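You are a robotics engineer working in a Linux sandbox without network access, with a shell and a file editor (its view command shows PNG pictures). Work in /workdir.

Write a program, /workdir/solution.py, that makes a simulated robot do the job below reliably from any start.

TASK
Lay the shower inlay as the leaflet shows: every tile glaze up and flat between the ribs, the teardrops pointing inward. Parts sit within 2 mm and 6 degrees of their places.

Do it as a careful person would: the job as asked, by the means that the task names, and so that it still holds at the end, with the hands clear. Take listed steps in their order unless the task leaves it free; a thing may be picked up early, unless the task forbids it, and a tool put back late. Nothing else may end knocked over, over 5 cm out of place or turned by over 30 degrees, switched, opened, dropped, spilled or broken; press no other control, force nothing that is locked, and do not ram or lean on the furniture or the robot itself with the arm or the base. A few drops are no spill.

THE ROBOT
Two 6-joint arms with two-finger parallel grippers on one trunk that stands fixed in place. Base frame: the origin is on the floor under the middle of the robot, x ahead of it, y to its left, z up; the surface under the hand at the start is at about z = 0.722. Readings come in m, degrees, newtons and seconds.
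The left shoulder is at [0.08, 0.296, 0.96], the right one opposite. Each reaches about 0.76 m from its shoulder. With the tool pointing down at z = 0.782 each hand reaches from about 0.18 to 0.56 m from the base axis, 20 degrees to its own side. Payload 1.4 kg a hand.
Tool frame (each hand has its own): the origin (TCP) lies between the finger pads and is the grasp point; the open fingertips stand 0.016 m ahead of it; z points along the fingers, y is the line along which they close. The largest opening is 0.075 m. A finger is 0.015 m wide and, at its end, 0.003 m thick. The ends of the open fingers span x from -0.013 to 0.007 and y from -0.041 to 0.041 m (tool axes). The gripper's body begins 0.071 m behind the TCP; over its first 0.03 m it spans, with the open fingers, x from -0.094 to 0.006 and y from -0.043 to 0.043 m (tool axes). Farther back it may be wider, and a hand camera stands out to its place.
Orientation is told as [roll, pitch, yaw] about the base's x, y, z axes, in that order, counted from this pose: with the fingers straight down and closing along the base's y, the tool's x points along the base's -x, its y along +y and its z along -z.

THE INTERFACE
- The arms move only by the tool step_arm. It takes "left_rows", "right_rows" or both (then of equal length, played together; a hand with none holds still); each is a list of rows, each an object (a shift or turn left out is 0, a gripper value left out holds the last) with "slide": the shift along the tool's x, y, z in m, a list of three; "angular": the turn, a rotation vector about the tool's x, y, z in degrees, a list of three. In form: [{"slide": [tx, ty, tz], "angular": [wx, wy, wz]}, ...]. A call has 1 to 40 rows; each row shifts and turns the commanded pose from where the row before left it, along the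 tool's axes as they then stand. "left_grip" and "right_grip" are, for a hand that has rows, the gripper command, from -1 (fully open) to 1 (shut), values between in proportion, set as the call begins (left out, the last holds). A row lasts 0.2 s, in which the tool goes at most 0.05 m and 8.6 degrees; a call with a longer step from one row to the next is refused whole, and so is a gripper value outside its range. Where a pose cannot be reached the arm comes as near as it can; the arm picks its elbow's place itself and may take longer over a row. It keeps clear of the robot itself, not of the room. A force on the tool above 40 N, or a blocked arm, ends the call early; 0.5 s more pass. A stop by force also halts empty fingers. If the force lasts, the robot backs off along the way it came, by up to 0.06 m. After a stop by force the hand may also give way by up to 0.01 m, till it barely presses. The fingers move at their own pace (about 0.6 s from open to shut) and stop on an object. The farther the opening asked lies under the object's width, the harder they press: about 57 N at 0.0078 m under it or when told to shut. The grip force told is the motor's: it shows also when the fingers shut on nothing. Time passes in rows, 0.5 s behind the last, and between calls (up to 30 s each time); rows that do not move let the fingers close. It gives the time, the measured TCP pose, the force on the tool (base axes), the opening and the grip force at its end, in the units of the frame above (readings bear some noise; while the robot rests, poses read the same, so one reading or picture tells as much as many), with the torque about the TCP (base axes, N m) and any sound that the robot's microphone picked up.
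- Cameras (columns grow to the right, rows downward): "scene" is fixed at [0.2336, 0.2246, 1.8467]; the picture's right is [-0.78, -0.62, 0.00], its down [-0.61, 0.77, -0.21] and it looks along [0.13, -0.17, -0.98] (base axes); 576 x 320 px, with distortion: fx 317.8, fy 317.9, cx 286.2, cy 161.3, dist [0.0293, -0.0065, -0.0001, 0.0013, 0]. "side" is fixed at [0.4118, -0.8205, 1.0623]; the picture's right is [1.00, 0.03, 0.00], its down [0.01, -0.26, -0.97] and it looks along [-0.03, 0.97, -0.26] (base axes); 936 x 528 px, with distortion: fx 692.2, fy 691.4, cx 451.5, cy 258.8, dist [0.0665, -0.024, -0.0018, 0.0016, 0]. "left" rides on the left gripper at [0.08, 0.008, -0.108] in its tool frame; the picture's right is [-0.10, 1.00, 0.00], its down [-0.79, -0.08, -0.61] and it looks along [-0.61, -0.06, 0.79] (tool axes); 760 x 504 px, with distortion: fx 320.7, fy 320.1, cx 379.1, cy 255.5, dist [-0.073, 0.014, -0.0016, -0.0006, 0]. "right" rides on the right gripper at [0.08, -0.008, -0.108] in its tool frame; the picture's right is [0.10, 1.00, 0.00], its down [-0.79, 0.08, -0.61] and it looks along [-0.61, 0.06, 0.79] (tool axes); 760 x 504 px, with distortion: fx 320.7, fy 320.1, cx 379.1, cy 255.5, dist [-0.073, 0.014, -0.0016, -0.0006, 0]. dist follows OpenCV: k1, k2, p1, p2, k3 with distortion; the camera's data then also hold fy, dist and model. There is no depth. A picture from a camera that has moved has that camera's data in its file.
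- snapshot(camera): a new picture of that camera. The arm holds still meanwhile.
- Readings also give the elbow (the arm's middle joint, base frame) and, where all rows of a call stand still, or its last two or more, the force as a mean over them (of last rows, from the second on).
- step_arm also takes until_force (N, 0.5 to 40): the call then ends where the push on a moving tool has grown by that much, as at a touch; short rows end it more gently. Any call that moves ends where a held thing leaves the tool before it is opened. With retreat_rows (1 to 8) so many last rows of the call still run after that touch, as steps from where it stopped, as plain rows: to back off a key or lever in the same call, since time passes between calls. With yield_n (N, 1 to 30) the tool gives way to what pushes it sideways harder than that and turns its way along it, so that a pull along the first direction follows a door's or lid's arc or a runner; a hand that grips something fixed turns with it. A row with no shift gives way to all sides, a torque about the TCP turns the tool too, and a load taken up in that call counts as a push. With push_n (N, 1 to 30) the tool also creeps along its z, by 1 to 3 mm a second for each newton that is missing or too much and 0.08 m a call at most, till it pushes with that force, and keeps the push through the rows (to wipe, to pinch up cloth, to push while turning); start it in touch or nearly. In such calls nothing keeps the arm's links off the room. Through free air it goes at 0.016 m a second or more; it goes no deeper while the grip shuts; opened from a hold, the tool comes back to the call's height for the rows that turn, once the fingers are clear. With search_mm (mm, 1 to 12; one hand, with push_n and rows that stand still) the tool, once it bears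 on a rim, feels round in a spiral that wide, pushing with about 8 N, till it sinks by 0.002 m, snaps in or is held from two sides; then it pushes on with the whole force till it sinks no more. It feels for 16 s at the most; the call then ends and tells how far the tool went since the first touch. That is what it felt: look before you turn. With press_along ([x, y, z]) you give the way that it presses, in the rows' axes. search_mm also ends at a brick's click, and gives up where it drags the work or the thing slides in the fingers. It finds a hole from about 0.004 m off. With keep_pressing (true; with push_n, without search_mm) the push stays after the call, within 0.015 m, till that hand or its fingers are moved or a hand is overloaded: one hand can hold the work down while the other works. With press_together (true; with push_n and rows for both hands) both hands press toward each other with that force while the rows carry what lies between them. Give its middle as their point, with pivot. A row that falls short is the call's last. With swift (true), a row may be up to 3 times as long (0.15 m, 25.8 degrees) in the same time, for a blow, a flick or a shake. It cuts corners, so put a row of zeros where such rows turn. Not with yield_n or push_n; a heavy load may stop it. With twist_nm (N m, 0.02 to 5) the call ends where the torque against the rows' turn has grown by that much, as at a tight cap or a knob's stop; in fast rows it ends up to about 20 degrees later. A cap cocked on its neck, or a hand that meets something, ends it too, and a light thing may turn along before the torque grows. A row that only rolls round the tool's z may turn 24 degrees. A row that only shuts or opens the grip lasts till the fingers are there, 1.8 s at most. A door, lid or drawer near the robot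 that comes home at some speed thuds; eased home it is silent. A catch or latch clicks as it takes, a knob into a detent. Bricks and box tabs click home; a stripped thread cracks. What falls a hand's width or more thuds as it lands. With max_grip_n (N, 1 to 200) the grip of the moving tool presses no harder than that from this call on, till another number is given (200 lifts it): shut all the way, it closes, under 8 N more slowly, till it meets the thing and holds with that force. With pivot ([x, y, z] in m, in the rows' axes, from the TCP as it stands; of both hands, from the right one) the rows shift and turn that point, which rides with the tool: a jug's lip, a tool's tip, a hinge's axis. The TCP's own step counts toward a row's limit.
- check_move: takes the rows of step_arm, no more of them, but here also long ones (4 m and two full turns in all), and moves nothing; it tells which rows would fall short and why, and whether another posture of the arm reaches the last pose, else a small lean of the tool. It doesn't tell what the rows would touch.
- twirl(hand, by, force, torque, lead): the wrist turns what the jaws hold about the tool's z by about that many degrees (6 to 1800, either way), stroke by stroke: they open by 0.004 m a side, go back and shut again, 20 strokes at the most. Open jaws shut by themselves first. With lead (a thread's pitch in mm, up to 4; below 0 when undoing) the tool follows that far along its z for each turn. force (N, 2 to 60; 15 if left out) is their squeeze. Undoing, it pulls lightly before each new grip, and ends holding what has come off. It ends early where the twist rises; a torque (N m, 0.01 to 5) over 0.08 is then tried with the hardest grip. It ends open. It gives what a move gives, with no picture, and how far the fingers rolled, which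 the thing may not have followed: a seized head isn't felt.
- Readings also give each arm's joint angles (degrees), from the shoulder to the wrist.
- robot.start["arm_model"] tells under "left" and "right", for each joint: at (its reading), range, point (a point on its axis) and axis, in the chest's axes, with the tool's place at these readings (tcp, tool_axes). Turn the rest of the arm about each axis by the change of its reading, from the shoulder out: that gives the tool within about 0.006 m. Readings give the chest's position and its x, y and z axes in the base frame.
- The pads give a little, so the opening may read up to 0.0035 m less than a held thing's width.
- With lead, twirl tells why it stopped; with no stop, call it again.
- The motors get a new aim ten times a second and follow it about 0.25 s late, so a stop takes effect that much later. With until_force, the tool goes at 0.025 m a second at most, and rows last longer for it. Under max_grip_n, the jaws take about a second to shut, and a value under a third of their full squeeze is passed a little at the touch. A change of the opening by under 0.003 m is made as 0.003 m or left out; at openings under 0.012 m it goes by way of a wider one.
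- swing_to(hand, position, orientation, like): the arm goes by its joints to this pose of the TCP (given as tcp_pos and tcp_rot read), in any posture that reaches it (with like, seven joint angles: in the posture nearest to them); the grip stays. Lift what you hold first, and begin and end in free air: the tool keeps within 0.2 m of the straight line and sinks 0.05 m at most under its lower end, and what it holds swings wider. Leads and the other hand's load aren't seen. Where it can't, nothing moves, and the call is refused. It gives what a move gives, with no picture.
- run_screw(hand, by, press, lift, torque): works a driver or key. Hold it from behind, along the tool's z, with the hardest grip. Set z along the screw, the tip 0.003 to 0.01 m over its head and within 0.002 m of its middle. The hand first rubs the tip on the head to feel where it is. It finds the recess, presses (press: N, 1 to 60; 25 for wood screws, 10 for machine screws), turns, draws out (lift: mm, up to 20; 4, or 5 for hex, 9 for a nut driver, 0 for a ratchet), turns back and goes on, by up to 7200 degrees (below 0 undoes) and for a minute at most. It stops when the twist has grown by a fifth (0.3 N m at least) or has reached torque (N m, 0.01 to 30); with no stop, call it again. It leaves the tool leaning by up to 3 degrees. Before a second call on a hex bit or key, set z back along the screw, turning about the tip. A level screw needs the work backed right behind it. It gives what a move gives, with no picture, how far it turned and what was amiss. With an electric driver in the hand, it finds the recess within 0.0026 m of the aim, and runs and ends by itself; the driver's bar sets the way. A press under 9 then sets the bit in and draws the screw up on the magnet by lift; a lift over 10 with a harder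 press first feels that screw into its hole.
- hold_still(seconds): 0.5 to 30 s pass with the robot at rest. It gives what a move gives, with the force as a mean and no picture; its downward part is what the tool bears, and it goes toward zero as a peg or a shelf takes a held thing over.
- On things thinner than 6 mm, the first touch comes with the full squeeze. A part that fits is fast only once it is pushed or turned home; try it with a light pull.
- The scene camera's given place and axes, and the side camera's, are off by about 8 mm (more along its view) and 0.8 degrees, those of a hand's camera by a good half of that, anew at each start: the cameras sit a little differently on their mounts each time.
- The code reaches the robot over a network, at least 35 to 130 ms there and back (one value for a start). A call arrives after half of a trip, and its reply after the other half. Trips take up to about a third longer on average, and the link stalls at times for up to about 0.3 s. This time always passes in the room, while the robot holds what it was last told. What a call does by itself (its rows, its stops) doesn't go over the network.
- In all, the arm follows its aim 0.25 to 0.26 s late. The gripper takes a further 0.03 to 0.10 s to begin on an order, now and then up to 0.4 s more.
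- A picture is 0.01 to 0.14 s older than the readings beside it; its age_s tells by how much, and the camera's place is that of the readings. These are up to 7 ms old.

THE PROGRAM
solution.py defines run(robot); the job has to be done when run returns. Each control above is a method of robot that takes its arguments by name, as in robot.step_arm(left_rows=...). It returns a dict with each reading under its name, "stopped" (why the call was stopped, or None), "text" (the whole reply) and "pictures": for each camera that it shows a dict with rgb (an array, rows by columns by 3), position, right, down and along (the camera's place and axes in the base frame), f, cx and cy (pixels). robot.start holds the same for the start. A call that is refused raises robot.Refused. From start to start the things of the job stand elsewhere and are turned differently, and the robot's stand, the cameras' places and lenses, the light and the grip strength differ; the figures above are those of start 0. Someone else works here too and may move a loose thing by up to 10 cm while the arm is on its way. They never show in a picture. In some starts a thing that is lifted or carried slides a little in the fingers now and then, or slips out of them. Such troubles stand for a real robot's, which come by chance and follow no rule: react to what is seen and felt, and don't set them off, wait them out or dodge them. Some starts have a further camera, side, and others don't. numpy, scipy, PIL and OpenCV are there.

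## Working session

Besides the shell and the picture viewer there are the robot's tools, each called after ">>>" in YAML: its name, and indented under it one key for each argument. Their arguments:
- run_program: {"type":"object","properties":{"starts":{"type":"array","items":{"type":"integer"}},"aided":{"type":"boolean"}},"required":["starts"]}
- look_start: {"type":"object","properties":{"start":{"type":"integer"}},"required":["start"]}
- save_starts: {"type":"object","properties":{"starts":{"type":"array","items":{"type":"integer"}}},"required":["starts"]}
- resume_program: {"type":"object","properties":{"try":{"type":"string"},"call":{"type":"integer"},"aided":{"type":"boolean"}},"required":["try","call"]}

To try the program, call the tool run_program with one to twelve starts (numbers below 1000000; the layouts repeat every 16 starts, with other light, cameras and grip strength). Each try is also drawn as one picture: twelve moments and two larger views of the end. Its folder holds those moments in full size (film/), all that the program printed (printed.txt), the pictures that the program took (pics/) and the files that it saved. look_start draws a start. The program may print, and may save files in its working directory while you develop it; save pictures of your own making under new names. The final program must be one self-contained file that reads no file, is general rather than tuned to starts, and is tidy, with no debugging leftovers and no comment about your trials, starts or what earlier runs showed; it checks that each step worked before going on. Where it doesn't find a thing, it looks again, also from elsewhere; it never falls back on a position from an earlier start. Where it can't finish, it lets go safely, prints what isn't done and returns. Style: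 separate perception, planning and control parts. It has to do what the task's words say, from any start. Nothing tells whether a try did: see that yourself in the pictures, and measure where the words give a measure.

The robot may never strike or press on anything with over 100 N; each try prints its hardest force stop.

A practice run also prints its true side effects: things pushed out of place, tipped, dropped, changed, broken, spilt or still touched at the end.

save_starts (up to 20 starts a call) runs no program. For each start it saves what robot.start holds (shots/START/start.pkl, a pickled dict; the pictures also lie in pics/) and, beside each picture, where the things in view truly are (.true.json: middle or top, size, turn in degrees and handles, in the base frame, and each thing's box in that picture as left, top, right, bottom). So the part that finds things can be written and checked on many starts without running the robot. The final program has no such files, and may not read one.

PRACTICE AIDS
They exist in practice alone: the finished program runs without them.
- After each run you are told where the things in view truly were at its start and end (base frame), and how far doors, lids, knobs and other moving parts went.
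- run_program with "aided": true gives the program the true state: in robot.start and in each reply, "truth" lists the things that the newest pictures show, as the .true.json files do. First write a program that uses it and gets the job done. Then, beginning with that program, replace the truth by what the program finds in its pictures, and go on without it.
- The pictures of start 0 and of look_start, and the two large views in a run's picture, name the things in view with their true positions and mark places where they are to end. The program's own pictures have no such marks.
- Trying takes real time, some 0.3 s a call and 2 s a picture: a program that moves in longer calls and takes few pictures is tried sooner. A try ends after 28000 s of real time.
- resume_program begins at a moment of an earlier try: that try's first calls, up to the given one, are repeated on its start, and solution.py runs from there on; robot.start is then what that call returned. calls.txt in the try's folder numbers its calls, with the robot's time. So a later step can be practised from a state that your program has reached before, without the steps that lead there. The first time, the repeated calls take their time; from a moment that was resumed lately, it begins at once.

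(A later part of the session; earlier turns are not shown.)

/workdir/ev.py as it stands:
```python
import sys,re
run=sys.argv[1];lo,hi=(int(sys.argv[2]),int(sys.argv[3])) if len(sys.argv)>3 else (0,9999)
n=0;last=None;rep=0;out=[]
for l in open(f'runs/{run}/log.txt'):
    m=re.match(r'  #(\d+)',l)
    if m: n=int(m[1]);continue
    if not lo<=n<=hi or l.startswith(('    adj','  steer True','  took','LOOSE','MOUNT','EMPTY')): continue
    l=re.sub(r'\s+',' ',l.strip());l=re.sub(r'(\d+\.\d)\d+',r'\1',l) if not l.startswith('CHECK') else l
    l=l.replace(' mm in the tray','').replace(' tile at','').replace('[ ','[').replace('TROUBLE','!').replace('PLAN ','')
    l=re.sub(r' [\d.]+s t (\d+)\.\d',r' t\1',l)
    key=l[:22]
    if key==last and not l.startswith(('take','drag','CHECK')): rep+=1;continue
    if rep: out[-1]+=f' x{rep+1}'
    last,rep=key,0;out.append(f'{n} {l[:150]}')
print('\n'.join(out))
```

>>> run_program:
  starts: [175,191,207,187,203,177,181,182,183,184,189,190]

```text
start 175: the program ran to its end; ended at 1202 s after 679 calls; force stops 0; side effects: none; picture: runs/038_start175/film.png
truly, at the start (base frame, m): teardrop tile middle [0.413, -0.258, 0.727], turned 180.0 degrees; white octagon tile middle [0.578, -0.155, 0.727], turned -91.0 degrees; white octagon tile middle [0.479, 0.32, 0.727], turned -174.0 degrees; teardrop tile middle [0.399, 0.208, 0.727], turned 98.0 degrees; white octagon tile middle [0.388, -0.151, 0.727], turned 17.0 degrees; red octagon tile middle [0.64, -0.246, 0.727], turned -169.0 degrees; red octagon tile middle [0.403, 0.301, 0.727], turned -92.0 degrees; white octagon tile middle [0.475, -0.138, 0.727], turned -72.0 degrees; teardrop tile middle [0.696, 0.11, 0.727], turned -144.0 degrees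; white octagon tile middle [0.583, 0.217, 0.727], turned -122.0 degrees; white octagon tile middle [0.589, 0.323, 0.727], turned -97.0 degrees; teardrop tile middle [0.498, -0.246, 0.727], turned -103.0 degrees; black dot tile middle [0.521, -0.342, 0.727], turned -87.0 degrees; yellow dot tile middle [0.381, 0.364, 0.727], turned 104.0 degrees; black dot tile middle [0.395, -0.37, 0.727], turned -83.0 degrees; black dot tile middle [0.545, 0.407, 0.727], turned -23.0 degrees
truly, at the end (base frame, m): teardrop tile middle [0.556, -0.046, 0.739], turned 135.0 degrees; white octagon tile middle [0.556, 0.011, 0.739], turned -90.0 degrees; white octagon tile middle [0.443, 0.068, 0.739], turned -179.0 degrees; teardrop tile middle [0.443, 0.125, 0.739], turned -46.0 degrees; white octagon tile middle [0.443, 0.011, 0.739], turned 0.0 degrees; red octagon tile middle [0.5, 0.011, 0.739], turned -137.0 degrees; red octagon tile middle [0.5, 0.068, 0.739], turned -90.0 degrees; white octagon tile middle [0.499, -0.045, 0.739], turned -45.0 degrees; teardrop tile middle [0.557, 0.125, 0.739], turned -135.0 degrees; white octagon tile middle [0.5, 0.125, 0.739], turned -135.0 degrees; white octagon tile middle [0.557, 0.068, 0.739], turned -90.0 degrees; teardrop tile middle [0.442, -0.046, 0.739], turned 45.0 degrees; black dot tile middle [0.528, -0.017, 0.739], turned -44.0 degrees; yellow dot tile middle [0.527, 0.04, 0.739], turned 135.0 degrees; black dot tile middle [0.471, -0.017, 0.739], turned -47.0 degrees; black dot tile middle [0.471, 0.096, 0.739], turned -45.0 degrees
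The inlay is laid.

start 191: the program ran to its end; ended at 1428 s after 812 calls; force stops 0; side effects: none; picture: runs/038_start191/film.png
truly, at the start (base frame, m): teardrop tile middle [0.413, -0.258, 0.727], turned 180.0 degrees; white octagon tile middle [0.578, -0.155, 0.727], turned -91.0 degrees; white octagon tile middle [0.479, 0.32, 0.727], turned -174.0 degrees; teardrop tile middle [0.399, 0.208, 0.727], turned 98.0 degrees; white octagon tile middle [0.388, -0.151, 0.727], turned 17.0 degrees; red octagon tile middle [0.64, -0.246, 0.727], turned -169.0 degrees; red octagon tile middle [0.403, 0.301, 0.727], turned -92.0 degrees; white octagon tile middle [0.475, -0.138, 0.727], turned -72.0 degrees; teardrop tile middle [0.696, 0.11, 0.727], turned -144.0 degrees; white octagon tile middle [0.583, 0.217, 0.727], turned -122.0 degrees; white octagon tile middle [0.589, 0.323, 0.727], turned -97.0 degrees; teardrop tile middle [0.498, -0.246, 0.727], turned -103.0 degrees; black dot tile middle [0.521, -0.342, 0.727], turned -87.0 degrees; yellow dot tile middle [0.381, 0.364, 0.727], turned 104.0 degrees; black dot tile middle [0.395, -0.37, 0.727], turned -83.0 degrees; black dot tile middle [0.545, 0.407, 0.727], turned -23.0 degrees
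truly, at the end (base frame, m): teardrop tile middle [0.557, -0.046, 0.739], turned 135.0 degrees; white octagon tile middle [0.558, 0.012, 0.739], turned -90.0 degrees; white octagon tile middle [0.443, 0.069, 0.739], turned -180.0 degrees; teardrop tile middle [0.443, 0.126, 0.739], turned -45.0 degrees; white octagon tile middle [0.443, 0.012, 0.739], turned -1.0 degrees; red octagon tile middle [0.5, 0.012, 0.739], turned -135.0 degrees; red octagon tile middle [0.5, 0.068, 0.739], turned -90.0 degrees; white octagon tile middle [0.5, -0.045, 0.739], turned -46.0 degrees; teardrop tile middle [0.557, 0.126, 0.739], turned -134.0 degrees; white octagon tile middle [0.5, 0.125, 0.739], turned -135.0 degrees; white octagon tile middle [0.557, 0.068, 0.739], turned -90.0 degrees; teardrop tile middle [0.443, -0.046, 0.739], turned 45.0 degrees; black dot tile middle [0.529, -0.016, 0.739], turned -45.0 degrees; yellow dot tile middle [0.529, 0.04, 0.739], turned 135.0 degrees; black dot tile middle [0.472, -0.017, 0.739], turned -45.0 degrees; black dot tile middle [0.471, 0.098, 0.739], turned -45.0 degrees
The inlay is laid.

start 207: the program ran to its end; ended at 1411 s after 886 calls; force stops 0; side effects: none; picture: runs/038_start207/film.png
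truly, at the start (base frame, m): teardrop tile middle [0.413, -0.258, 0.727], turned 180.0 degrees; white octagon tile middle [0.578, -0.155, 0.727], turned -91.0 degrees; white octagon tile middle [0.479, 0.32, 0.727], turned -174.0 degrees; teardrop tile middle [0.399, 0.208, 0.727], turned 98.0 degrees; white octagon tile middle [0.388, -0.151, 0.727], turned 17.0 degrees; red octagon tile middle [0.64, -0.246, 0.727], turned -169.0 degrees; red octagon tile middle [0.403, 0.301, 0.727], turned -92.0 degrees; white octagon tile middle [0.475, -0.138, 0.727], turned -72.0 degrees; teardrop tile middle [0.696, 0.11, 0.727], turned -144.0 degrees; white octagon tile middle [0.583, 0.217, 0.727], turned -122.0 degrees; white octagon tile middle [0.589, 0.323, 0.727], turned -97.0 degrees; teardrop tile middle [0.498, -0.246, 0.727], turned -103.0 degrees; black dot tile middle [0.521, -0.342, 0.727], turned -87.0 degrees; yellow dot tile middle [0.381, 0.364, 0.727], turned 104.0 degrees; black dot tile middle [0.395, -0.37, 0.727], turned -83.0 degrees; black dot tile middle [0.545, 0.407, 0.727], turned -23.0 degrees
truly, at the end (base frame, m): teardrop tile middle [0.554, -0.04, 0.739], turned 137.0 degrees; white octagon tile middle [0.551, 0.017, 0.739], turned -87.0 degrees; white octagon tile middle [0.434, 0.069, 0.739], turned -177.0 degrees; teardrop tile middle [0.432, 0.126, 0.739], turned -42.0 degrees; white octagon tile middle [0.438, 0.011, 0.739], turned 3.0 degrees; red octagon tile middle [0.495, 0.014, 0.739], turned -132.0 degrees; red octagon tile middle [0.492, 0.071, 0.739], turned -87.0 degrees; white octagon tile middle [0.497, -0.043, 0.739], turned -42.0 degrees; teardrop tile middle [0.546, 0.13, 0.739], turned -132.0 degrees; white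 octagon tile middle [0.489, 0.128, 0.739], turned -133.0 degrees; white octagon tile middle [0.548, 0.074, 0.739], turned -87.0 degrees; teardrop tile middle [0.44, -0.046, 0.739], turned 48.0 degrees; black dot tile middle [0.524, -0.013, 0.739], turned -41.0 degrees; yellow dot tile middle [0.522, 0.044, 0.739], turned 138.0 degrees; black dot tile middle [0.467, -0.016, 0.739], turned -42.0 degrees; black dot tile middle [0.462, 0.098, 0.739], turned -43.0 degrees
The inlay is laid.

start 187: the program ran to its end; ended at 1213 s after 745 calls; force stops 0; side effects: none; picture: runs/038_start187/film.png
truly, at the start (base frame, m): teardrop tile middle [0.377, -0.33, 0.727], turned 156.0 degrees; white octagon tile middle [0.586, -0.246, 0.727], turned -134.0 degrees; white octagon tile middle [0.51, 0.223, 0.727], turned -85.0 degrees; teardrop tile middle [0.359, 0.12, 0.727], turned 87.0 degrees; white octagon tile middle [0.416, -0.228, 0.727], turned 162.0 degrees; red octagon tile middle [0.582, -0.33, 0.727], turned -90.0 degrees; red octagon tile middle [0.41, 0.219, 0.727], turned -97.0 degrees; white octagon tile middle [0.499, -0.231, 0.727], turned -74.0 degrees; teardrop tile middle [0.583, 0.136, 0.727], turned 167.0 degrees; white octagon tile middle [0.438, 0.115, 0.727], turned -99.0 degrees; white octagon tile middle [0.672, 0.125, 0.727], turned -126.0 degrees; teardrop tile middle [0.507, -0.356, 0.727], turned -82.0 degrees; black dot tile middle [0.447, -0.329, 0.727], turned -81.0 degrees; yellow dot tile middle [0.573, 0.206, 0.727], turned 128.0 degrees; black dot tile middle [0.375, -0.392, 0.727], turned -88.0 degrees; black dot tile middle [0.605, 0.298, 0.727], turned 106.0 degrees
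truly, at the end (base frame, m): teardrop tile middle [0.557, -0.146, 0.739], turned 135.0 degrees; white octagon tile middle [0.5, -0.146, 0.739], turned -135.0 degrees; white octagon tile middle [0.443, -0.032, 0.739], turned -135.0 degrees; teardrop tile middle [0.442, -0.146, 0.739], turned 44.0 degrees; white octagon tile middle [0.557, -0.088, 0.739], turned -180.0 degrees; red octagon tile middle [0.499, -0.088, 0.739], turned -90.0 degrees; red octagon tile middle [0.5, -0.032, 0.739], turned -91.0 degrees; white octagon tile middle [0.443, -0.088, 0.739], turned -90.0 degrees; teardrop tile middle [0.556, 0.026, 0.739], turned -136.0 degrees; white octagon tile middle [0.5, 0.025, 0.739], turned -134.0 degrees; white octagon tile middle [0.557, -0.031, 0.739], turned -135.0 degrees; teardrop tile middle [0.443, 0.026, 0.739], turned -45.0 degrees; black dot tile middle [0.528, -0.003, 0.739], turned -44.0 degrees; yellow dot tile middle [0.528, -0.06, 0.739], turned 136.0 degrees; black dot tile middle [0.471, -0.117, 0.739], turned -44.0 degrees; black dot tile middle [0.472, -0.003, 0.739], turned -134.0 degrees
The inlay is laid.

start 203: the program ran to its end; ended at 1159 s after 696 calls; force stops 0; side effects: none; picture: runs/038_start203/film.png
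truly, at the start (base frame, m): teardrop tile middle [0.377, -0.33, 0.727], turned 156.0 degrees; white octagon tile middle [0.586, -0.246, 0.727], turned -134.0 degrees; white octagon tile middle [0.51, 0.223, 0.727], turned -85.0 degrees; teardrop tile middle [0.359, 0.12, 0.727], turned 87.0 degrees; white octagon tile middle [0.416, -0.228, 0.727], turned 162.0 degrees; red octagon tile middle [0.582, -0.33, 0.727], turned -90.0 degrees; red octagon tile middle [0.41, 0.219, 0.727], turned -97.0 degrees; white octagon tile middle [0.499, -0.231, 0.727], turned -74.0 degrees; teardrop tile middle [0.583, 0.136, 0.727], turned 167.0 degrees; white octagon tile middle [0.438, 0.115, 0.727], turned -99.0 degrees; white octagon tile middle [0.672, 0.125, 0.727], turned -126.0 degrees; teardrop tile middle [0.507, -0.356, 0.727], turned -82.0 degrees; black dot tile middle [0.447, -0.329, 0.727], turned -81.0 degrees; yellow dot tile middle [0.573, 0.206, 0.727], turned 128.0 degrees; black dot tile middle [0.375, -0.392, 0.727], turned -88.0 degrees; black dot tile middle [0.605, 0.298, 0.727], turned 106.0 degrees
truly, at the end (base frame, m): teardrop tile middle [0.557, -0.146, 0.739], turned 135.0 degrees; white octagon tile middle [0.5, -0.145, 0.739], turned -136.0 degrees; white octagon tile middle [0.442, -0.031, 0.739], turned -90.0 degrees; teardrop tile middle [0.443, -0.145, 0.739], turned 45.0 degrees; white octagon tile middle [0.557, -0.088, 0.739], turned 180.0 degrees; red octagon tile middle [0.5, -0.089, 0.739], turned -90.0 degrees; red octagon tile middle [0.501, -0.032, 0.739], turned -90.0 degrees; white octagon tile middle [0.443, -0.089, 0.739], turned -90.0 degrees; teardrop tile middle [0.557, 0.025, 0.739], turned -135.0 degrees; white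 octagon tile middle [0.5, 0.025, 0.739], turned -135.0 degrees; white octagon tile middle [0.557, -0.032, 0.739], turned -134.0 degrees; teardrop tile middle [0.443, 0.026, 0.739], turned -45.0 degrees; black dot tile middle [0.529, -0.004, 0.739], turned -46.0 degrees; yellow dot tile middle [0.529, -0.061, 0.739], turned 135.0 degrees; black dot tile middle [0.472, -0.117, 0.739], turned -45.0 degrees; black dot tile middle [0.472, -0.003, 0.739], turned -135.0 degrees
The inlay is laid.

start 177: the program ran to its end; ended at 974 s after 557 calls; force stops 0; side effects: none; picture: runs/038_start177/film.png
truly, at the start (base frame, m): teardrop tile middle [0.414, -0.259, 0.727], turned 109.0 degrees; white octagon tile middle [0.609, -0.152, 0.727], turned -60.0 degrees; white octagon tile middle [0.501, 0.331, 0.727], turned -73.0 degrees; teardrop tile middle [0.405, 0.226, 0.727], turned -140.0 degrees; white octagon tile middle [0.402, -0.158, 0.727], turned -93.0 degrees; red octagon tile middle [0.597, -0.256, 0.727], turned -101.0 degrees; red octagon tile middle [0.39, 0.34, 0.727], turned -101.0 degrees; white octagon tile middle [0.508, -0.146, 0.727], turned -93.0 degrees; teardrop tile middle [0.586, 0.239, 0.727], turned -176.0 degrees; white octagon tile middle [0.505, 0.253, 0.727], turned -93.0 degrees; white octagon tile middle [0.587, 0.323, 0.727], turned -110.0 degrees; teardrop tile middle [0.496, -0.229, 0.727], turned -95.0 degrees; black dot tile middle [0.488, -0.35, 0.727], turned -67.0 degrees; yellow dot tile middle [0.524, 0.421, 0.727], turned -96.0 degrees; black dot tile middle [0.366, -0.339, 0.727], turned 157.0 degrees; black dot tile middle [0.568, 0.395, 0.727], turned -124.0 degrees
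truly, at the end (base frame, m): teardrop tile middle [0.557, -0.045, 0.739], turned 135.0 degrees; white octagon tile middle [0.557, 0.012, 0.739], turned -45.0 degrees; white octagon tile middle [0.443, 0.068, 0.739], turned -90.0 degrees; teardrop tile middle [0.443, 0.125, 0.739], turned -45.0 degrees; white octagon tile middle [0.443, 0.012, 0.739], turned -89.0 degrees; red octagon tile middle [0.501, 0.012, 0.739], turned -90.0 degrees; red octagon tile middle [0.5, 0.069, 0.739], turned -135.0 degrees; white octagon tile middle [0.5, -0.045, 0.739], turned -91.0 degrees; teardrop tile middle [0.557, 0.126, 0.739], turned -133.0 degrees; white octagon tile middle [0.5, 0.126, 0.739], turned -90.0 degrees; white octagon tile middle [0.557, 0.068, 0.739], turned -90.0 degrees; teardrop tile middle [0.443, -0.046, 0.739], turned 45.0 degrees; black dot tile middle [0.472, -0.017, 0.739], turned -43.0 degrees; yellow dot tile middle [0.472, 0.04, 0.739], turned -135.0 degrees; black dot tile middle [0.472, 0.097, 0.739], turned 136.0 degrees; black dot tile middle [0.529, 0.097, 0.739], turned -134.0 degrees
The inlay is laid.

start 181: the program ran to its end; ended at 909 s after 565 calls; force stops 0; side effects: none; picture: runs/038_start181/film.png
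truly, at the start (base frame, m): teardrop tile middle [0.331, -0.307, 0.727], turned -155.0 degrees; white octagon tile middle [0.559, -0.183, 0.727], turned -100.0 degrees; white octagon tile middle [0.434, 0.263, 0.727], turned -83.0 degrees; teardrop tile middle [0.343, 0.17, 0.727], turned 107.0 degrees; white octagon tile middle [0.317, -0.178, 0.727], turned -87.0 degrees; red octagon tile middle [0.552, -0.31, 0.727], turned -111.0 degrees; red octagon tile middle [0.331, 0.272, 0.727], turned -78.0 degrees; white octagon tile middle [0.474, -0.187, 0.727], turned -68.0 degrees; teardrop tile middle [0.532, 0.183, 0.727], turned 169.0 degrees; white octagon tile middle [0.425, 0.185, 0.727], turned -101.0 degrees; white octagon tile middle [0.552, 0.268, 0.727], turned -95.0 degrees; teardrop tile middle [0.438, -0.275, 0.727], turned -76.0 degrees; black dot tile middle [0.44, -0.347, 0.727], turned -62.0 degrees; yellow dot tile middle [0.443, 0.374, 0.727], turned 150.0 degrees; black dot tile middle [0.411, -0.394, 0.727], turned -99.0 degrees; black dot tile middle [0.495, 0.37, 0.727], turned -27.0 degrees
truly, at the end (base frame, m): teardrop tile middle [0.507, -0.096, 0.739], turned 135.0 degrees; white octagon tile middle [0.45, -0.095, 0.739], turned -91.0 degrees; white octagon tile middle [0.393, 0.018, 0.739], turned -90.0 degrees; teardrop tile middle [0.393, -0.096, 0.739], turned 45.0 degrees; white octagon tile middle [0.393, -0.039, 0.739], turned -90.0 degrees; red octagon tile middle [0.45, -0.038, 0.739], turned -90.0 degrees; red octagon tile middle [0.45, 0.018, 0.739], turned -90.0 degrees; white octagon tile middle [0.507, -0.039, 0.739], turned -44.0 degrees; teardrop tile middle [0.507, 0.075, 0.739], turned -135.0 degrees; white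 octagon tile middle [0.507, 0.018, 0.739], turned -135.0 degrees; white octagon tile middle [0.45, 0.075, 0.739], turned -89.0 degrees; teardrop tile middle [0.393, 0.075, 0.739], turned -44.0 degrees; black dot tile middle [0.421, 0.047, 0.739], turned -45.0 degrees; yellow dot tile middle [0.421, -0.01, 0.739], turned 135.0 degrees; black dot tile middle [0.421, -0.067, 0.739], turned -135.0 degrees; black dot tile middle [0.478, 0.047, 0.739], turned -45.0 degrees
The inlay is laid.

start 182: the program ran to its end; ended at 1146 s after 673 calls; force stops 0; side effects: none; picture: runs/038_start182/film.png
truly, at the start (base frame, m): teardrop tile middle [0.413, -0.135, 0.727], turned 167.0 degrees; white octagon tile middle [0.621, -0.064, 0.727], turned -86.0 degrees; white octagon tile middle [0.501, 0.435, 0.727], turned -98.0 degrees; teardrop tile middle [0.397, 0.332, 0.727], turned -53.0 degrees; white octagon tile middle [0.395, -0.043, 0.727], turned -100.0 degrees; red octagon tile middle [0.569, -0.155, 0.727], turned -100.0 degrees; red octagon tile middle [0.396, 0.417, 0.727], turned -79.0 degrees; white octagon tile middle [0.518, -0.062, 0.727], turned -106.0 degrees; teardrop tile middle [0.581, 0.345, 0.727], turned -172.0 degrees; white octagon tile middle [0.498, 0.307, 0.727], turned -94.0 degrees; white octagon tile middle [0.669, 0.38, 0.727], turned -80.0 degrees; teardrop tile middle [0.491, -0.165, 0.727], turned -96.0 degrees; black dot tile middle [0.512, -0.226, 0.727], turned -79.0 degrees; yellow dot tile middle [0.416, 0.481, 0.727], turned -89.0 degrees; black dot tile middle [0.371, -0.232, 0.727], turned -120.0 degrees; black dot tile middle [0.585, 0.531, 0.727], turned -81.0 degrees
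truly, at the end (base frame, m): teardrop tile middle [0.528, 0.033, 0.739], turned 126.0 degrees; white octagon tile middle [0.431, 0.161, 0.739], turned -97.0 degrees; white octagon tile middle [0.544, 0.146, 0.739], turned -97.0 degrees; teardrop tile middle [0.438, 0.217, 0.739], turned -53.0 degrees; white octagon tile middle [0.472, 0.041, 0.739], turned -98.0 degrees; red octagon tile middle [0.48, 0.097, 0.739], turned -98.0 degrees; red octagon tile middle [0.487, 0.154, 0.739], turned -99.0 degrees; white octagon tile middle [0.423, 0.105, 0.739], turned -98.0 degrees; teardrop tile middle [0.551, 0.202, 0.739], turned -144.0 degrees; white octagon tile middle [0.494, 0.21, 0.739], turned -98.0 degrees; white octagon tile middle [0.536, 0.089, 0.739], turned -97.0 degrees; teardrop tile middle [0.415, 0.048, 0.739], turned 36.0 degrees; black dot tile middle [0.519, 0.178, 0.739], turned -53.0 degrees; yellow dot tile middle [0.455, 0.128, 0.739], turned -53.0 degrees; black dot tile middle [0.448, 0.072, 0.739], turned -143.0 degrees; black dot tile middle [0.463, 0.186, 0.739], turned -52.0 degrees
The inlay is laid.

start 183: the program ran to its end; ended at 922 s after 559 calls; force stops 0; side effects: none; picture: runs/038_start183/film.png
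truly, at the start (base frame, m): teardrop tile middle [0.35, -0.211, 0.727], turned -162.0 degrees; white octagon tile middle [0.538, -0.085, 0.727], turned 134.0 degrees; white octagon tile middle [0.449, 0.388, 0.727], turned 45.0 degrees; teardrop tile middle [0.341, 0.274, 0.727], turned 105.0 degrees; white octagon tile middle [0.35, -0.092, 0.727], turned -66.0 degrees; red octagon tile middle [0.636, -0.138, 0.727], turned -126.0 degrees; red octagon tile middle [0.324, 0.392, 0.727], turned -78.0 degrees; white octagon tile middle [0.443, -0.081, 0.727], turned -79.0 degrees; teardrop tile middle [0.535, 0.267, 0.727], turned -116.0 degrees; white octagon tile middle [0.441, 0.282, 0.727], turned -82.0 degrees; white octagon tile middle [0.56, 0.392, 0.727], turned 30.0 degrees; teardrop tile middle [0.458, -0.199, 0.727], turned -93.0 degrees; black dot tile middle [0.551, -0.302, 0.727], turned -83.0 degrees; yellow dot tile middle [0.522, 0.496, 0.727], turned -57.0 degrees; black dot tile middle [0.399, -0.289, 0.727], turned -102.0 degrees; black dot tile middle [0.455, 0.487, 0.727], turned -115.0 degrees
truly, at the end (base frame, m): teardrop tile middle [0.507, 0.005, 0.739], turned 135.0 degrees; white octagon tile middle [0.45, 0.005, 0.739], turned 135.0 degrees; white octagon tile middle [0.392, 0.119, 0.739], turned 45.0 degrees; teardrop tile middle [0.393, 0.175, 0.739], turned -44.0 degrees; white octagon tile middle [0.507, 0.062, 0.739], turned -45.0 degrees; red octagon tile middle [0.45, 0.062, 0.739], turned -90.0 degrees; red octagon tile middle [0.449, 0.119, 0.739], turned -90.0 degrees; white octagon tile middle [0.393, 0.061, 0.739], turned -89.0 degrees; teardrop tile middle [0.507, 0.176, 0.739], turned -135.0 degrees; white octagon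 tile middle [0.45, 0.175, 0.739], turned -90.0 degrees; white octagon tile middle [0.507, 0.119, 0.739], turned 46.0 degrees; teardrop tile middle [0.393, 0.005, 0.739], turned 44.0 degrees; black dot tile middle [0.422, 0.033, 0.739], turned -46.0 degrees; yellow dot tile middle [0.421, 0.091, 0.739], turned -45.0 degrees; black dot tile middle [0.421, 0.148, 0.739], turned -134.0 degrees; black dot tile middle [0.478, 0.147, 0.739], turned -136.0 degrees
The inlay is laid.

start 184: the program ran to its end; ended at 980 s after 562 calls; force stops 0; side effects: none; picture: runs/038_start184/film.png
truly, at the start (base frame, m): teardrop tile middle [0.412, -0.213, 0.727], turned 6.0 degrees; white octagon tile middle [0.613, -0.099, 0.727], turned -92.0 degrees; white octagon tile middle [0.496, 0.368, 0.727], turned -78.0 degrees; teardrop tile middle [0.367, 0.28, 0.727], turned 102.0 degrees; white octagon tile middle [0.369, -0.09, 0.727], turned -81.0 degrees; red octagon tile middle [0.58, -0.184, 0.727], turned -80.0 degrees; red octagon tile middle [0.359, 0.386, 0.727], turned -100.0 degrees; white octagon tile middle [0.475, -0.076, 0.727], turned -86.0 degrees; teardrop tile middle [0.578, 0.268, 0.727], turned -152.0 degrees; white octagon tile middle [0.472, 0.281, 0.727], turned -98.0 degrees; white octagon tile middle [0.582, 0.377, 0.727], turned -121.0 degrees; teardrop tile middle [0.5, -0.194, 0.727], turned -96.0 degrees; black dot tile middle [0.531, -0.27, 0.727], turned 170.0 degrees; yellow dot tile middle [0.54, 0.497, 0.727], turned -104.0 degrees; black dot tile middle [0.35, -0.19, 0.727], turned -56.0 degrees; black dot tile middle [0.452, 0.459, 0.727], turned -131.0 degrees
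truly, at the end (base frame, m): teardrop tile middle [0.557, 0.005, 0.739], turned 135.0 degrees; white octagon tile middle [0.443, 0.062, 0.739], turned -90.0 degrees; white octagon tile middle [0.443, 0.118, 0.739], turned -90.0 degrees; teardrop tile middle [0.443, 0.175, 0.739], turned -44.0 degrees; white octagon tile middle [0.558, 0.119, 0.739], turned -90.0 degrees; red octagon tile middle [0.5, 0.061, 0.739], turned -90.0 degrees; red octagon tile middle [0.5, 0.119, 0.739], turned -90.0 degrees; white octagon tile middle [0.5, 0.005, 0.739], turned -45.0 degrees; teardrop tile middle [0.557, 0.176, 0.739], turned -136.0 degrees; white octagon tile middle [0.557, 0.061, 0.739], turned -135.0 degrees; white octagon tile middle [0.5, 0.176, 0.739], turned -136.0 degrees; teardrop tile middle [0.443, 0.005, 0.739], turned 45.0 degrees; black dot tile middle [0.471, 0.033, 0.739], turned -135.0 degrees; yellow dot tile middle [0.528, 0.091, 0.739], turned -135.0 degrees; black dot tile middle [0.529, 0.147, 0.739], turned -45.0 degrees; black dot tile middle [0.472, 0.147, 0.739], turned -135.0 degrees
The inlay is laid.

start 189: the program ran to its end; ended at 1161 s after 649 calls; force stops 0; side effects: none; picture: runs/038_start189/film.png
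truly, at the start (base frame, m): teardrop tile middle [0.403, -0.315, 0.727], turned -166.0 degrees; white octagon tile middle [0.604, -0.211, 0.727], turned -85.0 degrees; white octagon tile middle [0.492, 0.261, 0.727], turned -92.0 degrees; teardrop tile middle [0.38, 0.166, 0.727], turned -79.0 degrees; white octagon tile middle [0.364, -0.175, 0.727], turned -87.0 degrees; red octagon tile middle [0.59, -0.326, 0.727], turned -88.0 degrees; red octagon tile middle [0.366, 0.292, 0.727], turned -172.0 degrees; white octagon tile middle [0.513, -0.218, 0.727], turned -71.0 degrees; teardrop tile middle [0.597, 0.156, 0.727], turned 171.0 degrees; white octagon tile middle [0.513, 0.16, 0.727], turned -85.0 degrees; white octagon tile middle [0.583, 0.265, 0.727], turned -132.0 degrees; teardrop tile middle [0.506, -0.305, 0.727], turned -151.0 degrees; black dot tile middle [0.47, -0.38, 0.727], turned -96.0 degrees; yellow dot tile middle [0.427, 0.299, 0.727], turned -64.0 degrees; black dot tile middle [0.365, -0.409, 0.727], turned -175.0 degrees; black dot tile middle [0.48, 0.364, 0.727], turned -133.0 degrees
truly, at the end (base frame, m): teardrop tile middle [0.443, -0.095, 0.739], turned 45.0 degrees; white octagon tile middle [0.557, -0.039, 0.739], turned -91.0 degrees; white octagon tile middle [0.5, 0.076, 0.739], turned -135.0 degrees; teardrop tile middle [0.443, 0.075, 0.739], turned -45.0 degrees; white octagon tile middle [0.443, -0.039, 0.739], turned -90.0 degrees; red octagon tile middle [0.5, -0.038, 0.739], turned -89.0 degrees; red octagon tile middle [0.5, 0.019, 0.739], turned 135.0 degrees; white octagon tile middle [0.5, -0.095, 0.739], turned -90.0 degrees; teardrop tile middle [0.557, 0.075, 0.739], turned -135.0 degrees; white octagon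 tile middle [0.443, 0.019, 0.739], turned -90.0 degrees; white octagon tile middle [0.557, 0.019, 0.739], turned -134.0 degrees; teardrop tile middle [0.557, -0.096, 0.739], turned 135.0 degrees; black dot tile middle [0.528, -0.067, 0.739], turned -44.0 degrees; yellow dot tile middle [0.471, -0.01, 0.739], turned -135.0 degrees; black dot tile middle [0.471, -0.067, 0.739], turned -135.0 degrees; black dot tile middle [0.528, 0.047, 0.739], turned -135.0 degrees
The inlay is laid.

start 190: the program ran to its end; ended at 955 s after 565 calls; force stops 0; side effects: none; picture: runs/038_start190/film.png
truly, at the start (base frame, m): teardrop tile middle [0.373, -0.23, 0.727], turned 175.0 degrees; white octagon tile middle [0.593, -0.136, 0.727], turned -73.0 degrees; white octagon tile middle [0.491, 0.322, 0.727], turned -90.0 degrees; teardrop tile middle [0.385, 0.208, 0.727], turned 161.0 degrees; white octagon tile middle [0.357, -0.141, 0.727], turned -95.0 degrees; red octagon tile middle [0.61, -0.223, 0.727], turned 94.0 degrees; red octagon tile middle [0.37, 0.336, 0.727], turned -107.0 degrees; white octagon tile middle [0.458, -0.127, 0.727], turned -19.0 degrees; teardrop tile middle [0.59, 0.215, 0.727], turned 168.0 degrees; white octagon tile middle [0.473, 0.237, 0.727], turned -114.0 degrees; white octagon tile middle [0.564, 0.317, 0.727], turned -86.0 degrees; teardrop tile middle [0.507, -0.258, 0.727], turned -121.0 degrees; black dot tile middle [0.437, -0.272, 0.727], turned -121.0 degrees; yellow dot tile middle [0.486, 0.459, 0.727], turned 130.0 degrees; black dot tile middle [0.485, -0.348, 0.727], turned -121.0 degrees; black dot tile middle [0.579, 0.438, 0.727], turned -113.0 degrees
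truly, at the end (base frame, m): teardrop tile middle [0.556, -0.046, 0.739], turned 135.0 degrees; white octagon tile middle [0.557, 0.011, 0.739], turned -90.0 degrees; white octagon tile middle [0.442, 0.068, 0.739], turned -91.0 degrees; teardrop tile middle [0.443, 0.125, 0.739], turned -45.0 degrees; white octagon tile middle [0.442, 0.011, 0.739], turned -90.0 degrees; red octagon tile middle [0.5, 0.011, 0.739], turned 90.0 degrees; red octagon tile middle [0.5, 0.068, 0.739], turned -137.0 degrees; white octagon tile middle [0.5, -0.046, 0.739], turned 0.0 degrees; teardrop tile middle [0.557, 0.125, 0.739], turned -136.0 degrees; white octagon tile middle [0.557, 0.068, 0.739], turned -136.0 degrees; white octagon tile middle [0.5, 0.125, 0.739], turned -90.0 degrees; teardrop tile middle [0.442, -0.045, 0.739], turned 44.0 degrees; black dot tile middle [0.471, 0.097, 0.739], turned -135.0 degrees; yellow dot tile middle [0.471, 0.04, 0.739], turned 134.0 degrees; black dot tile middle [0.471, -0.017, 0.739], turned -135.0 degrees; black dot tile middle [0.528, 0.096, 0.739], turned -135.0 degrees
The inlay is laid.
```

```bash
cd /workdir && ls runs | grep ^038 && python ev.py 038_start182 | cut -c1-220 | head -120
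```

```text
038_start175
038_start177
038_start181
038_start182
038_start183
038_start184
038_start187
038_start189
038_start190
038_start191
038_start203
038_start207
11 TRAY 0.5 0.1 -1.3 missing set() looks 12
11 take green left 4.8 [697.6 292.8 722. ] [-1.4 -0. 0. ] grasp [-0. 20. 0.] [-91.7 0. 9.5] 27.2 [600.8 456.0] t126
17 take green left 2.1 [601.5 456.7 722. ] [44.9 -0. 0. ] grasp [-0. 5. -8.] [-64.3 -0.1 8.5] 27.2 green (-94, 0) t162
27 CHECK green (-94, 0) 1 filled 26 2 seated +0.05/0.26 +0.74/1.88 [1. 0.97] [-0.01 0.07]
27 take green right 16.2 [718.6 -148.0 722. ] [-98.1 -0. 0. ] grasp [180. 25. -26.] [91.1 0.5 8.5] 27.2 [660.8 6.0] t141
35 take green left 7.6 [659.9 6.0 722. ] [0.0 -0. 0. ] grasp [-0. 30. -8.] [-90.5 -0.1 8.5] 27.2 [600.8 456.0] t209
41 take green left 4.0 [602.0 456.8 722. ] [45.1 -0. 0. ] grasp [-0. 10. 0.] [-78.2 0. 9.5] 27.2 green (94, 0) t282
56 CHECK green (94, 0) 0 filled 55 2 seated +0.01/0.68 +0.25/1.31 [0.94 1. ] [-0.05 -0.05]
56 take red left 0.4 [402.8 436.3 722. ] [10.4 -0. 0. ] grasp [90. -10. 0.] [-0. -5.6 5. ] 67.0 red (0, 28) t338
70 CHECK red (0, 28) 2 filled 69 2 seated +0.02/1.77 +0.28/2.81 [0.97 0.99] [-1.22 -0.91]
70 take red right 3.5 [562.1 -141.0 722. ] [34.2 -0. 0. ] grasp [-0. 30. 0.] [-0.4 0. 5. ] 67.0 red (0, -28) t256
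77 CHECK red (0, -28) 3 filled 77 1 seated +0.19/1.40 [0.93] [-0.76]
77 take white left 0.4 [502.5 322.6 722. ] [-5.1 -0. 0. ] grasp [90. -10. 0.] [-0. -5.6 5. ] 67.0 white (0, 86) t386
87 CHECK white (0, 86) 4 filled 87 1 seated +0.26/1.44 [0.99] [0.27]
87 take white left 0.5 [391.6 -24.8 722. ] [33.1 -0. 0. ] grasp [180. -15. 0.] [6.2 -0. 5. ] 67.0 white (0, -86) t439
102 steer False z 6.0 err [-2.9 2.3 0.1] [-0.2 -0.2 0.3]
102 ! the tile did not come to its place
106 CHECK white (0, -86) 5 filled 106 1 seated +0.20/1.13 [0.97] [0.07]
106 take white left 1.1 [508.2 450.7 722. ] [-9.6 -0. 0. ] grasp [-0. 15. 0.] [-1.8 0. 5. ] 67.0 white (57, 28) t486
118 CHECK white (57, 28) 6 filled 118 1 seated +0.45/1.81 [1.] [0.12]
118 take white right 1.4 [513.6 -45.9 722. ] [27.5 -0. 0. ] grasp [-0. 20. 0.] [-1.3 0. 5. ] 67.0 white (-57, -28) t417
125 CHECK white (-57, -28) 9 filled 125 1 seated +0.50/1.26 [0.98] [0.09]
125 take white right 3.6 [617.5 -51.0 722. ] [3.0 -0. 0. ] grasp [45. 30. 0.] [-0.3 -0.3 5. ] 67.0 white (-57, 28) t545
133 CHECK white (-57, 28) 8 filled 133 1 seated +0.53/0.91 [0.99] [1.13]
133 take white left 4.2 [674.4 391.9 722. ] [8.5 -0. 0. ] grasp [-0. 35. 0.] [0. 0. 5.] 67.0 [420.8 -23.9] t524
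136 ! the tray is not where it was
136 TRAYMOVE [-18.5 -14.5 -0.3] [-7.4 -0.0 -0.1]
139 take white left 1.2 [420.6 -23.1 722. ] [-0.7 -0. 0. ] grasp [-45. 15. 0.] [-1.3 1.3 5. ] 67.0 white (57, -28) t646
148 CHECK white (57, -28) 7 filled 148 1 seated +0.55/1.34 [1.] [0.04]
148 take blue left 0.3 [402.2 349.4 722. ] [-54.2 -0. 0. ] grasp [45. -5. 0.] [-3.5 -3.5 5. ] 67.0 blue (-57, 86) t671
157 CHECK blue (-57, 86) 12 filled 156 2 seated +0.10/1.20 +0.52/1.86 [0.84 0.91] [-0.05 0.09]
157 take blue right 1.1 [484.4 -147.8 722. ] [-97.1 -0. 0. ] grasp [90. 5. 0.] [-0. -3.3 5. ] 67.0 blue (-57, -86) t584
168 CHECK blue (-57, -86) 13 filled 168 1 seated +0.40/0.88 [1.] [0.38]
168 take blue left 1.3 [587.8 357.9 722. ] [-173.4 -0. 0. ] grasp [180. 15. 0.] [1.8 -0. 5. ] 67.0 blue (57, 86) t705
177 CHECK blue (57, 86) 10 filled 177 1 seated +0.34/1.61 [0.97] [-0.82]
177 take blue right 1.6 [406.3 -116.4 722. ] [165.5 -0. 0. ] grasp [-90. 20. 0.] [0. 1.3 5. ] 67.0 blue (57, -86) t741
184 CHECK blue (57, -86) 11 filled 184 1 seated +0.76/1.27 [0.9] [0.11]
184 take yellow left 0.5 [425.7 499.7 722. ] [-0.5 -0. 0. ] grasp [-0. -5. 0.] [-5. 0. 5.] 33.8 yellow (-28, 0) t772
192 CHECK yellow (-28, 0) 19 filled 191 2 seated +0.11/0.88 +0.32/2.02 [1. 1.] [-0.17 0.14]
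192 take black right 0.8 [361.9 -213.2 722. ] [58.7 -0. 0. ] grasp [-90. -10. 0.] [0. 5.6 5. ] 33.8 black (-28, -57) t806
202 CHECK black (-28, -57) 17 filled 200 3 seated +0.00/0.47 +0.15/0.95 +0.14/1.57 [0.59 0.6 0.55] [0.86 0.2 -0.54]
202 take yellow left 1.1 [477.8 601.8 722. ] [-8.7 -0. 0. ] grasp [-0. 10. 0.] [-2.5 0. 5. ] 33.8 yellow (28, 0) t842
212 CHECK yellow (28, 0) 18 filled 212 1 seated +0.23/1.27 [1.] [0.31]
212 take black right 2.1 [594.4 -231.6 722. ] [39.2 -0. 0. ] grasp [-0. 25. 0.] [-0.8 0. 5. ] 33.8 black (28, -57) t890
220 CHECK black (28, -57) 15 filled 219 2 seated +0.03/0.50 +0.16/0.82 [0.71 0.41] [-0.39 -3.47]
220 take black left 3.8 [594.7 543.9 722. ] [6.8 -0. 0. ] grasp [-0. 25. 0.] [-0.8 0. 5. ] 33.8 black (28, 57) t923
231 CHECK black (28, 57) 14 NOT FILLED 229 3 empty +0.15/0.01 +0.01/-0.42 -0.09/-0.95 [0.69 0.28 0.51] [0.05 2.91 -0.31] [-1.56 1.56 4.09] [-0. 0.2 -0.22]
231 STRAY black [37.1 68.1 9.8] [45.0 -0.3 -0.0] 0.8 loose 232
232 take black left 0.8 [529.0 203.7 744.2] [36.3 -0.3 -0.0] grasp [-0. 5. 0.] [-3.3 0. 5. ] 33.8 black (-28, 57) t1009
241 CHECK black (-28, 57) 16 filled 240 2 seated -0.02/0.62 +0.21/1.19 [0.87 0.68] [-0.59 1.29]
241 take black right 2.8 [504.6 -211.4 722. ] [9.8 -0. 0. ] grasp [90. -10. 0.] [-0. -5.6 5. ] 33.8 [401.9 -8.0] t959
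247 take black left 0.8 [400.3 -7.0 722. ] [0.3 -0. 0. ] grasp [-0. 5. 0.] [-3.3 0. 5. ] 33.8 black (28, 57) t1054
258 CHECK black (28, 57) 14 filled 256 3 seated -0.02/0.73 +0.12/1.29 +0.20/1.92 [0.77 0.5 0.66] [-0.08 0.08 -0.07]
260 INSPECT []
260 END cpu 100 looks 261
```

```bash
cd /workdir && python fin3.py 5 $(ls runs | grep ^038) ; wc -l src/*.py
```

```text
    63 src/00_head.py
   114 src/10_geometry.py
   168 src/20_models.py
   330 src/30_vision.py
   235 src/40_detect.py
   220 src/42_strays.py
   344 src/45_world.py
   168 src/50_kinematics.py
   102 src/60_paths.py
   473 src/65_plans.py
   119 src/70_hand.py
   170 src/80_skills.py
   198 src/90_job.py
  2704 total
```

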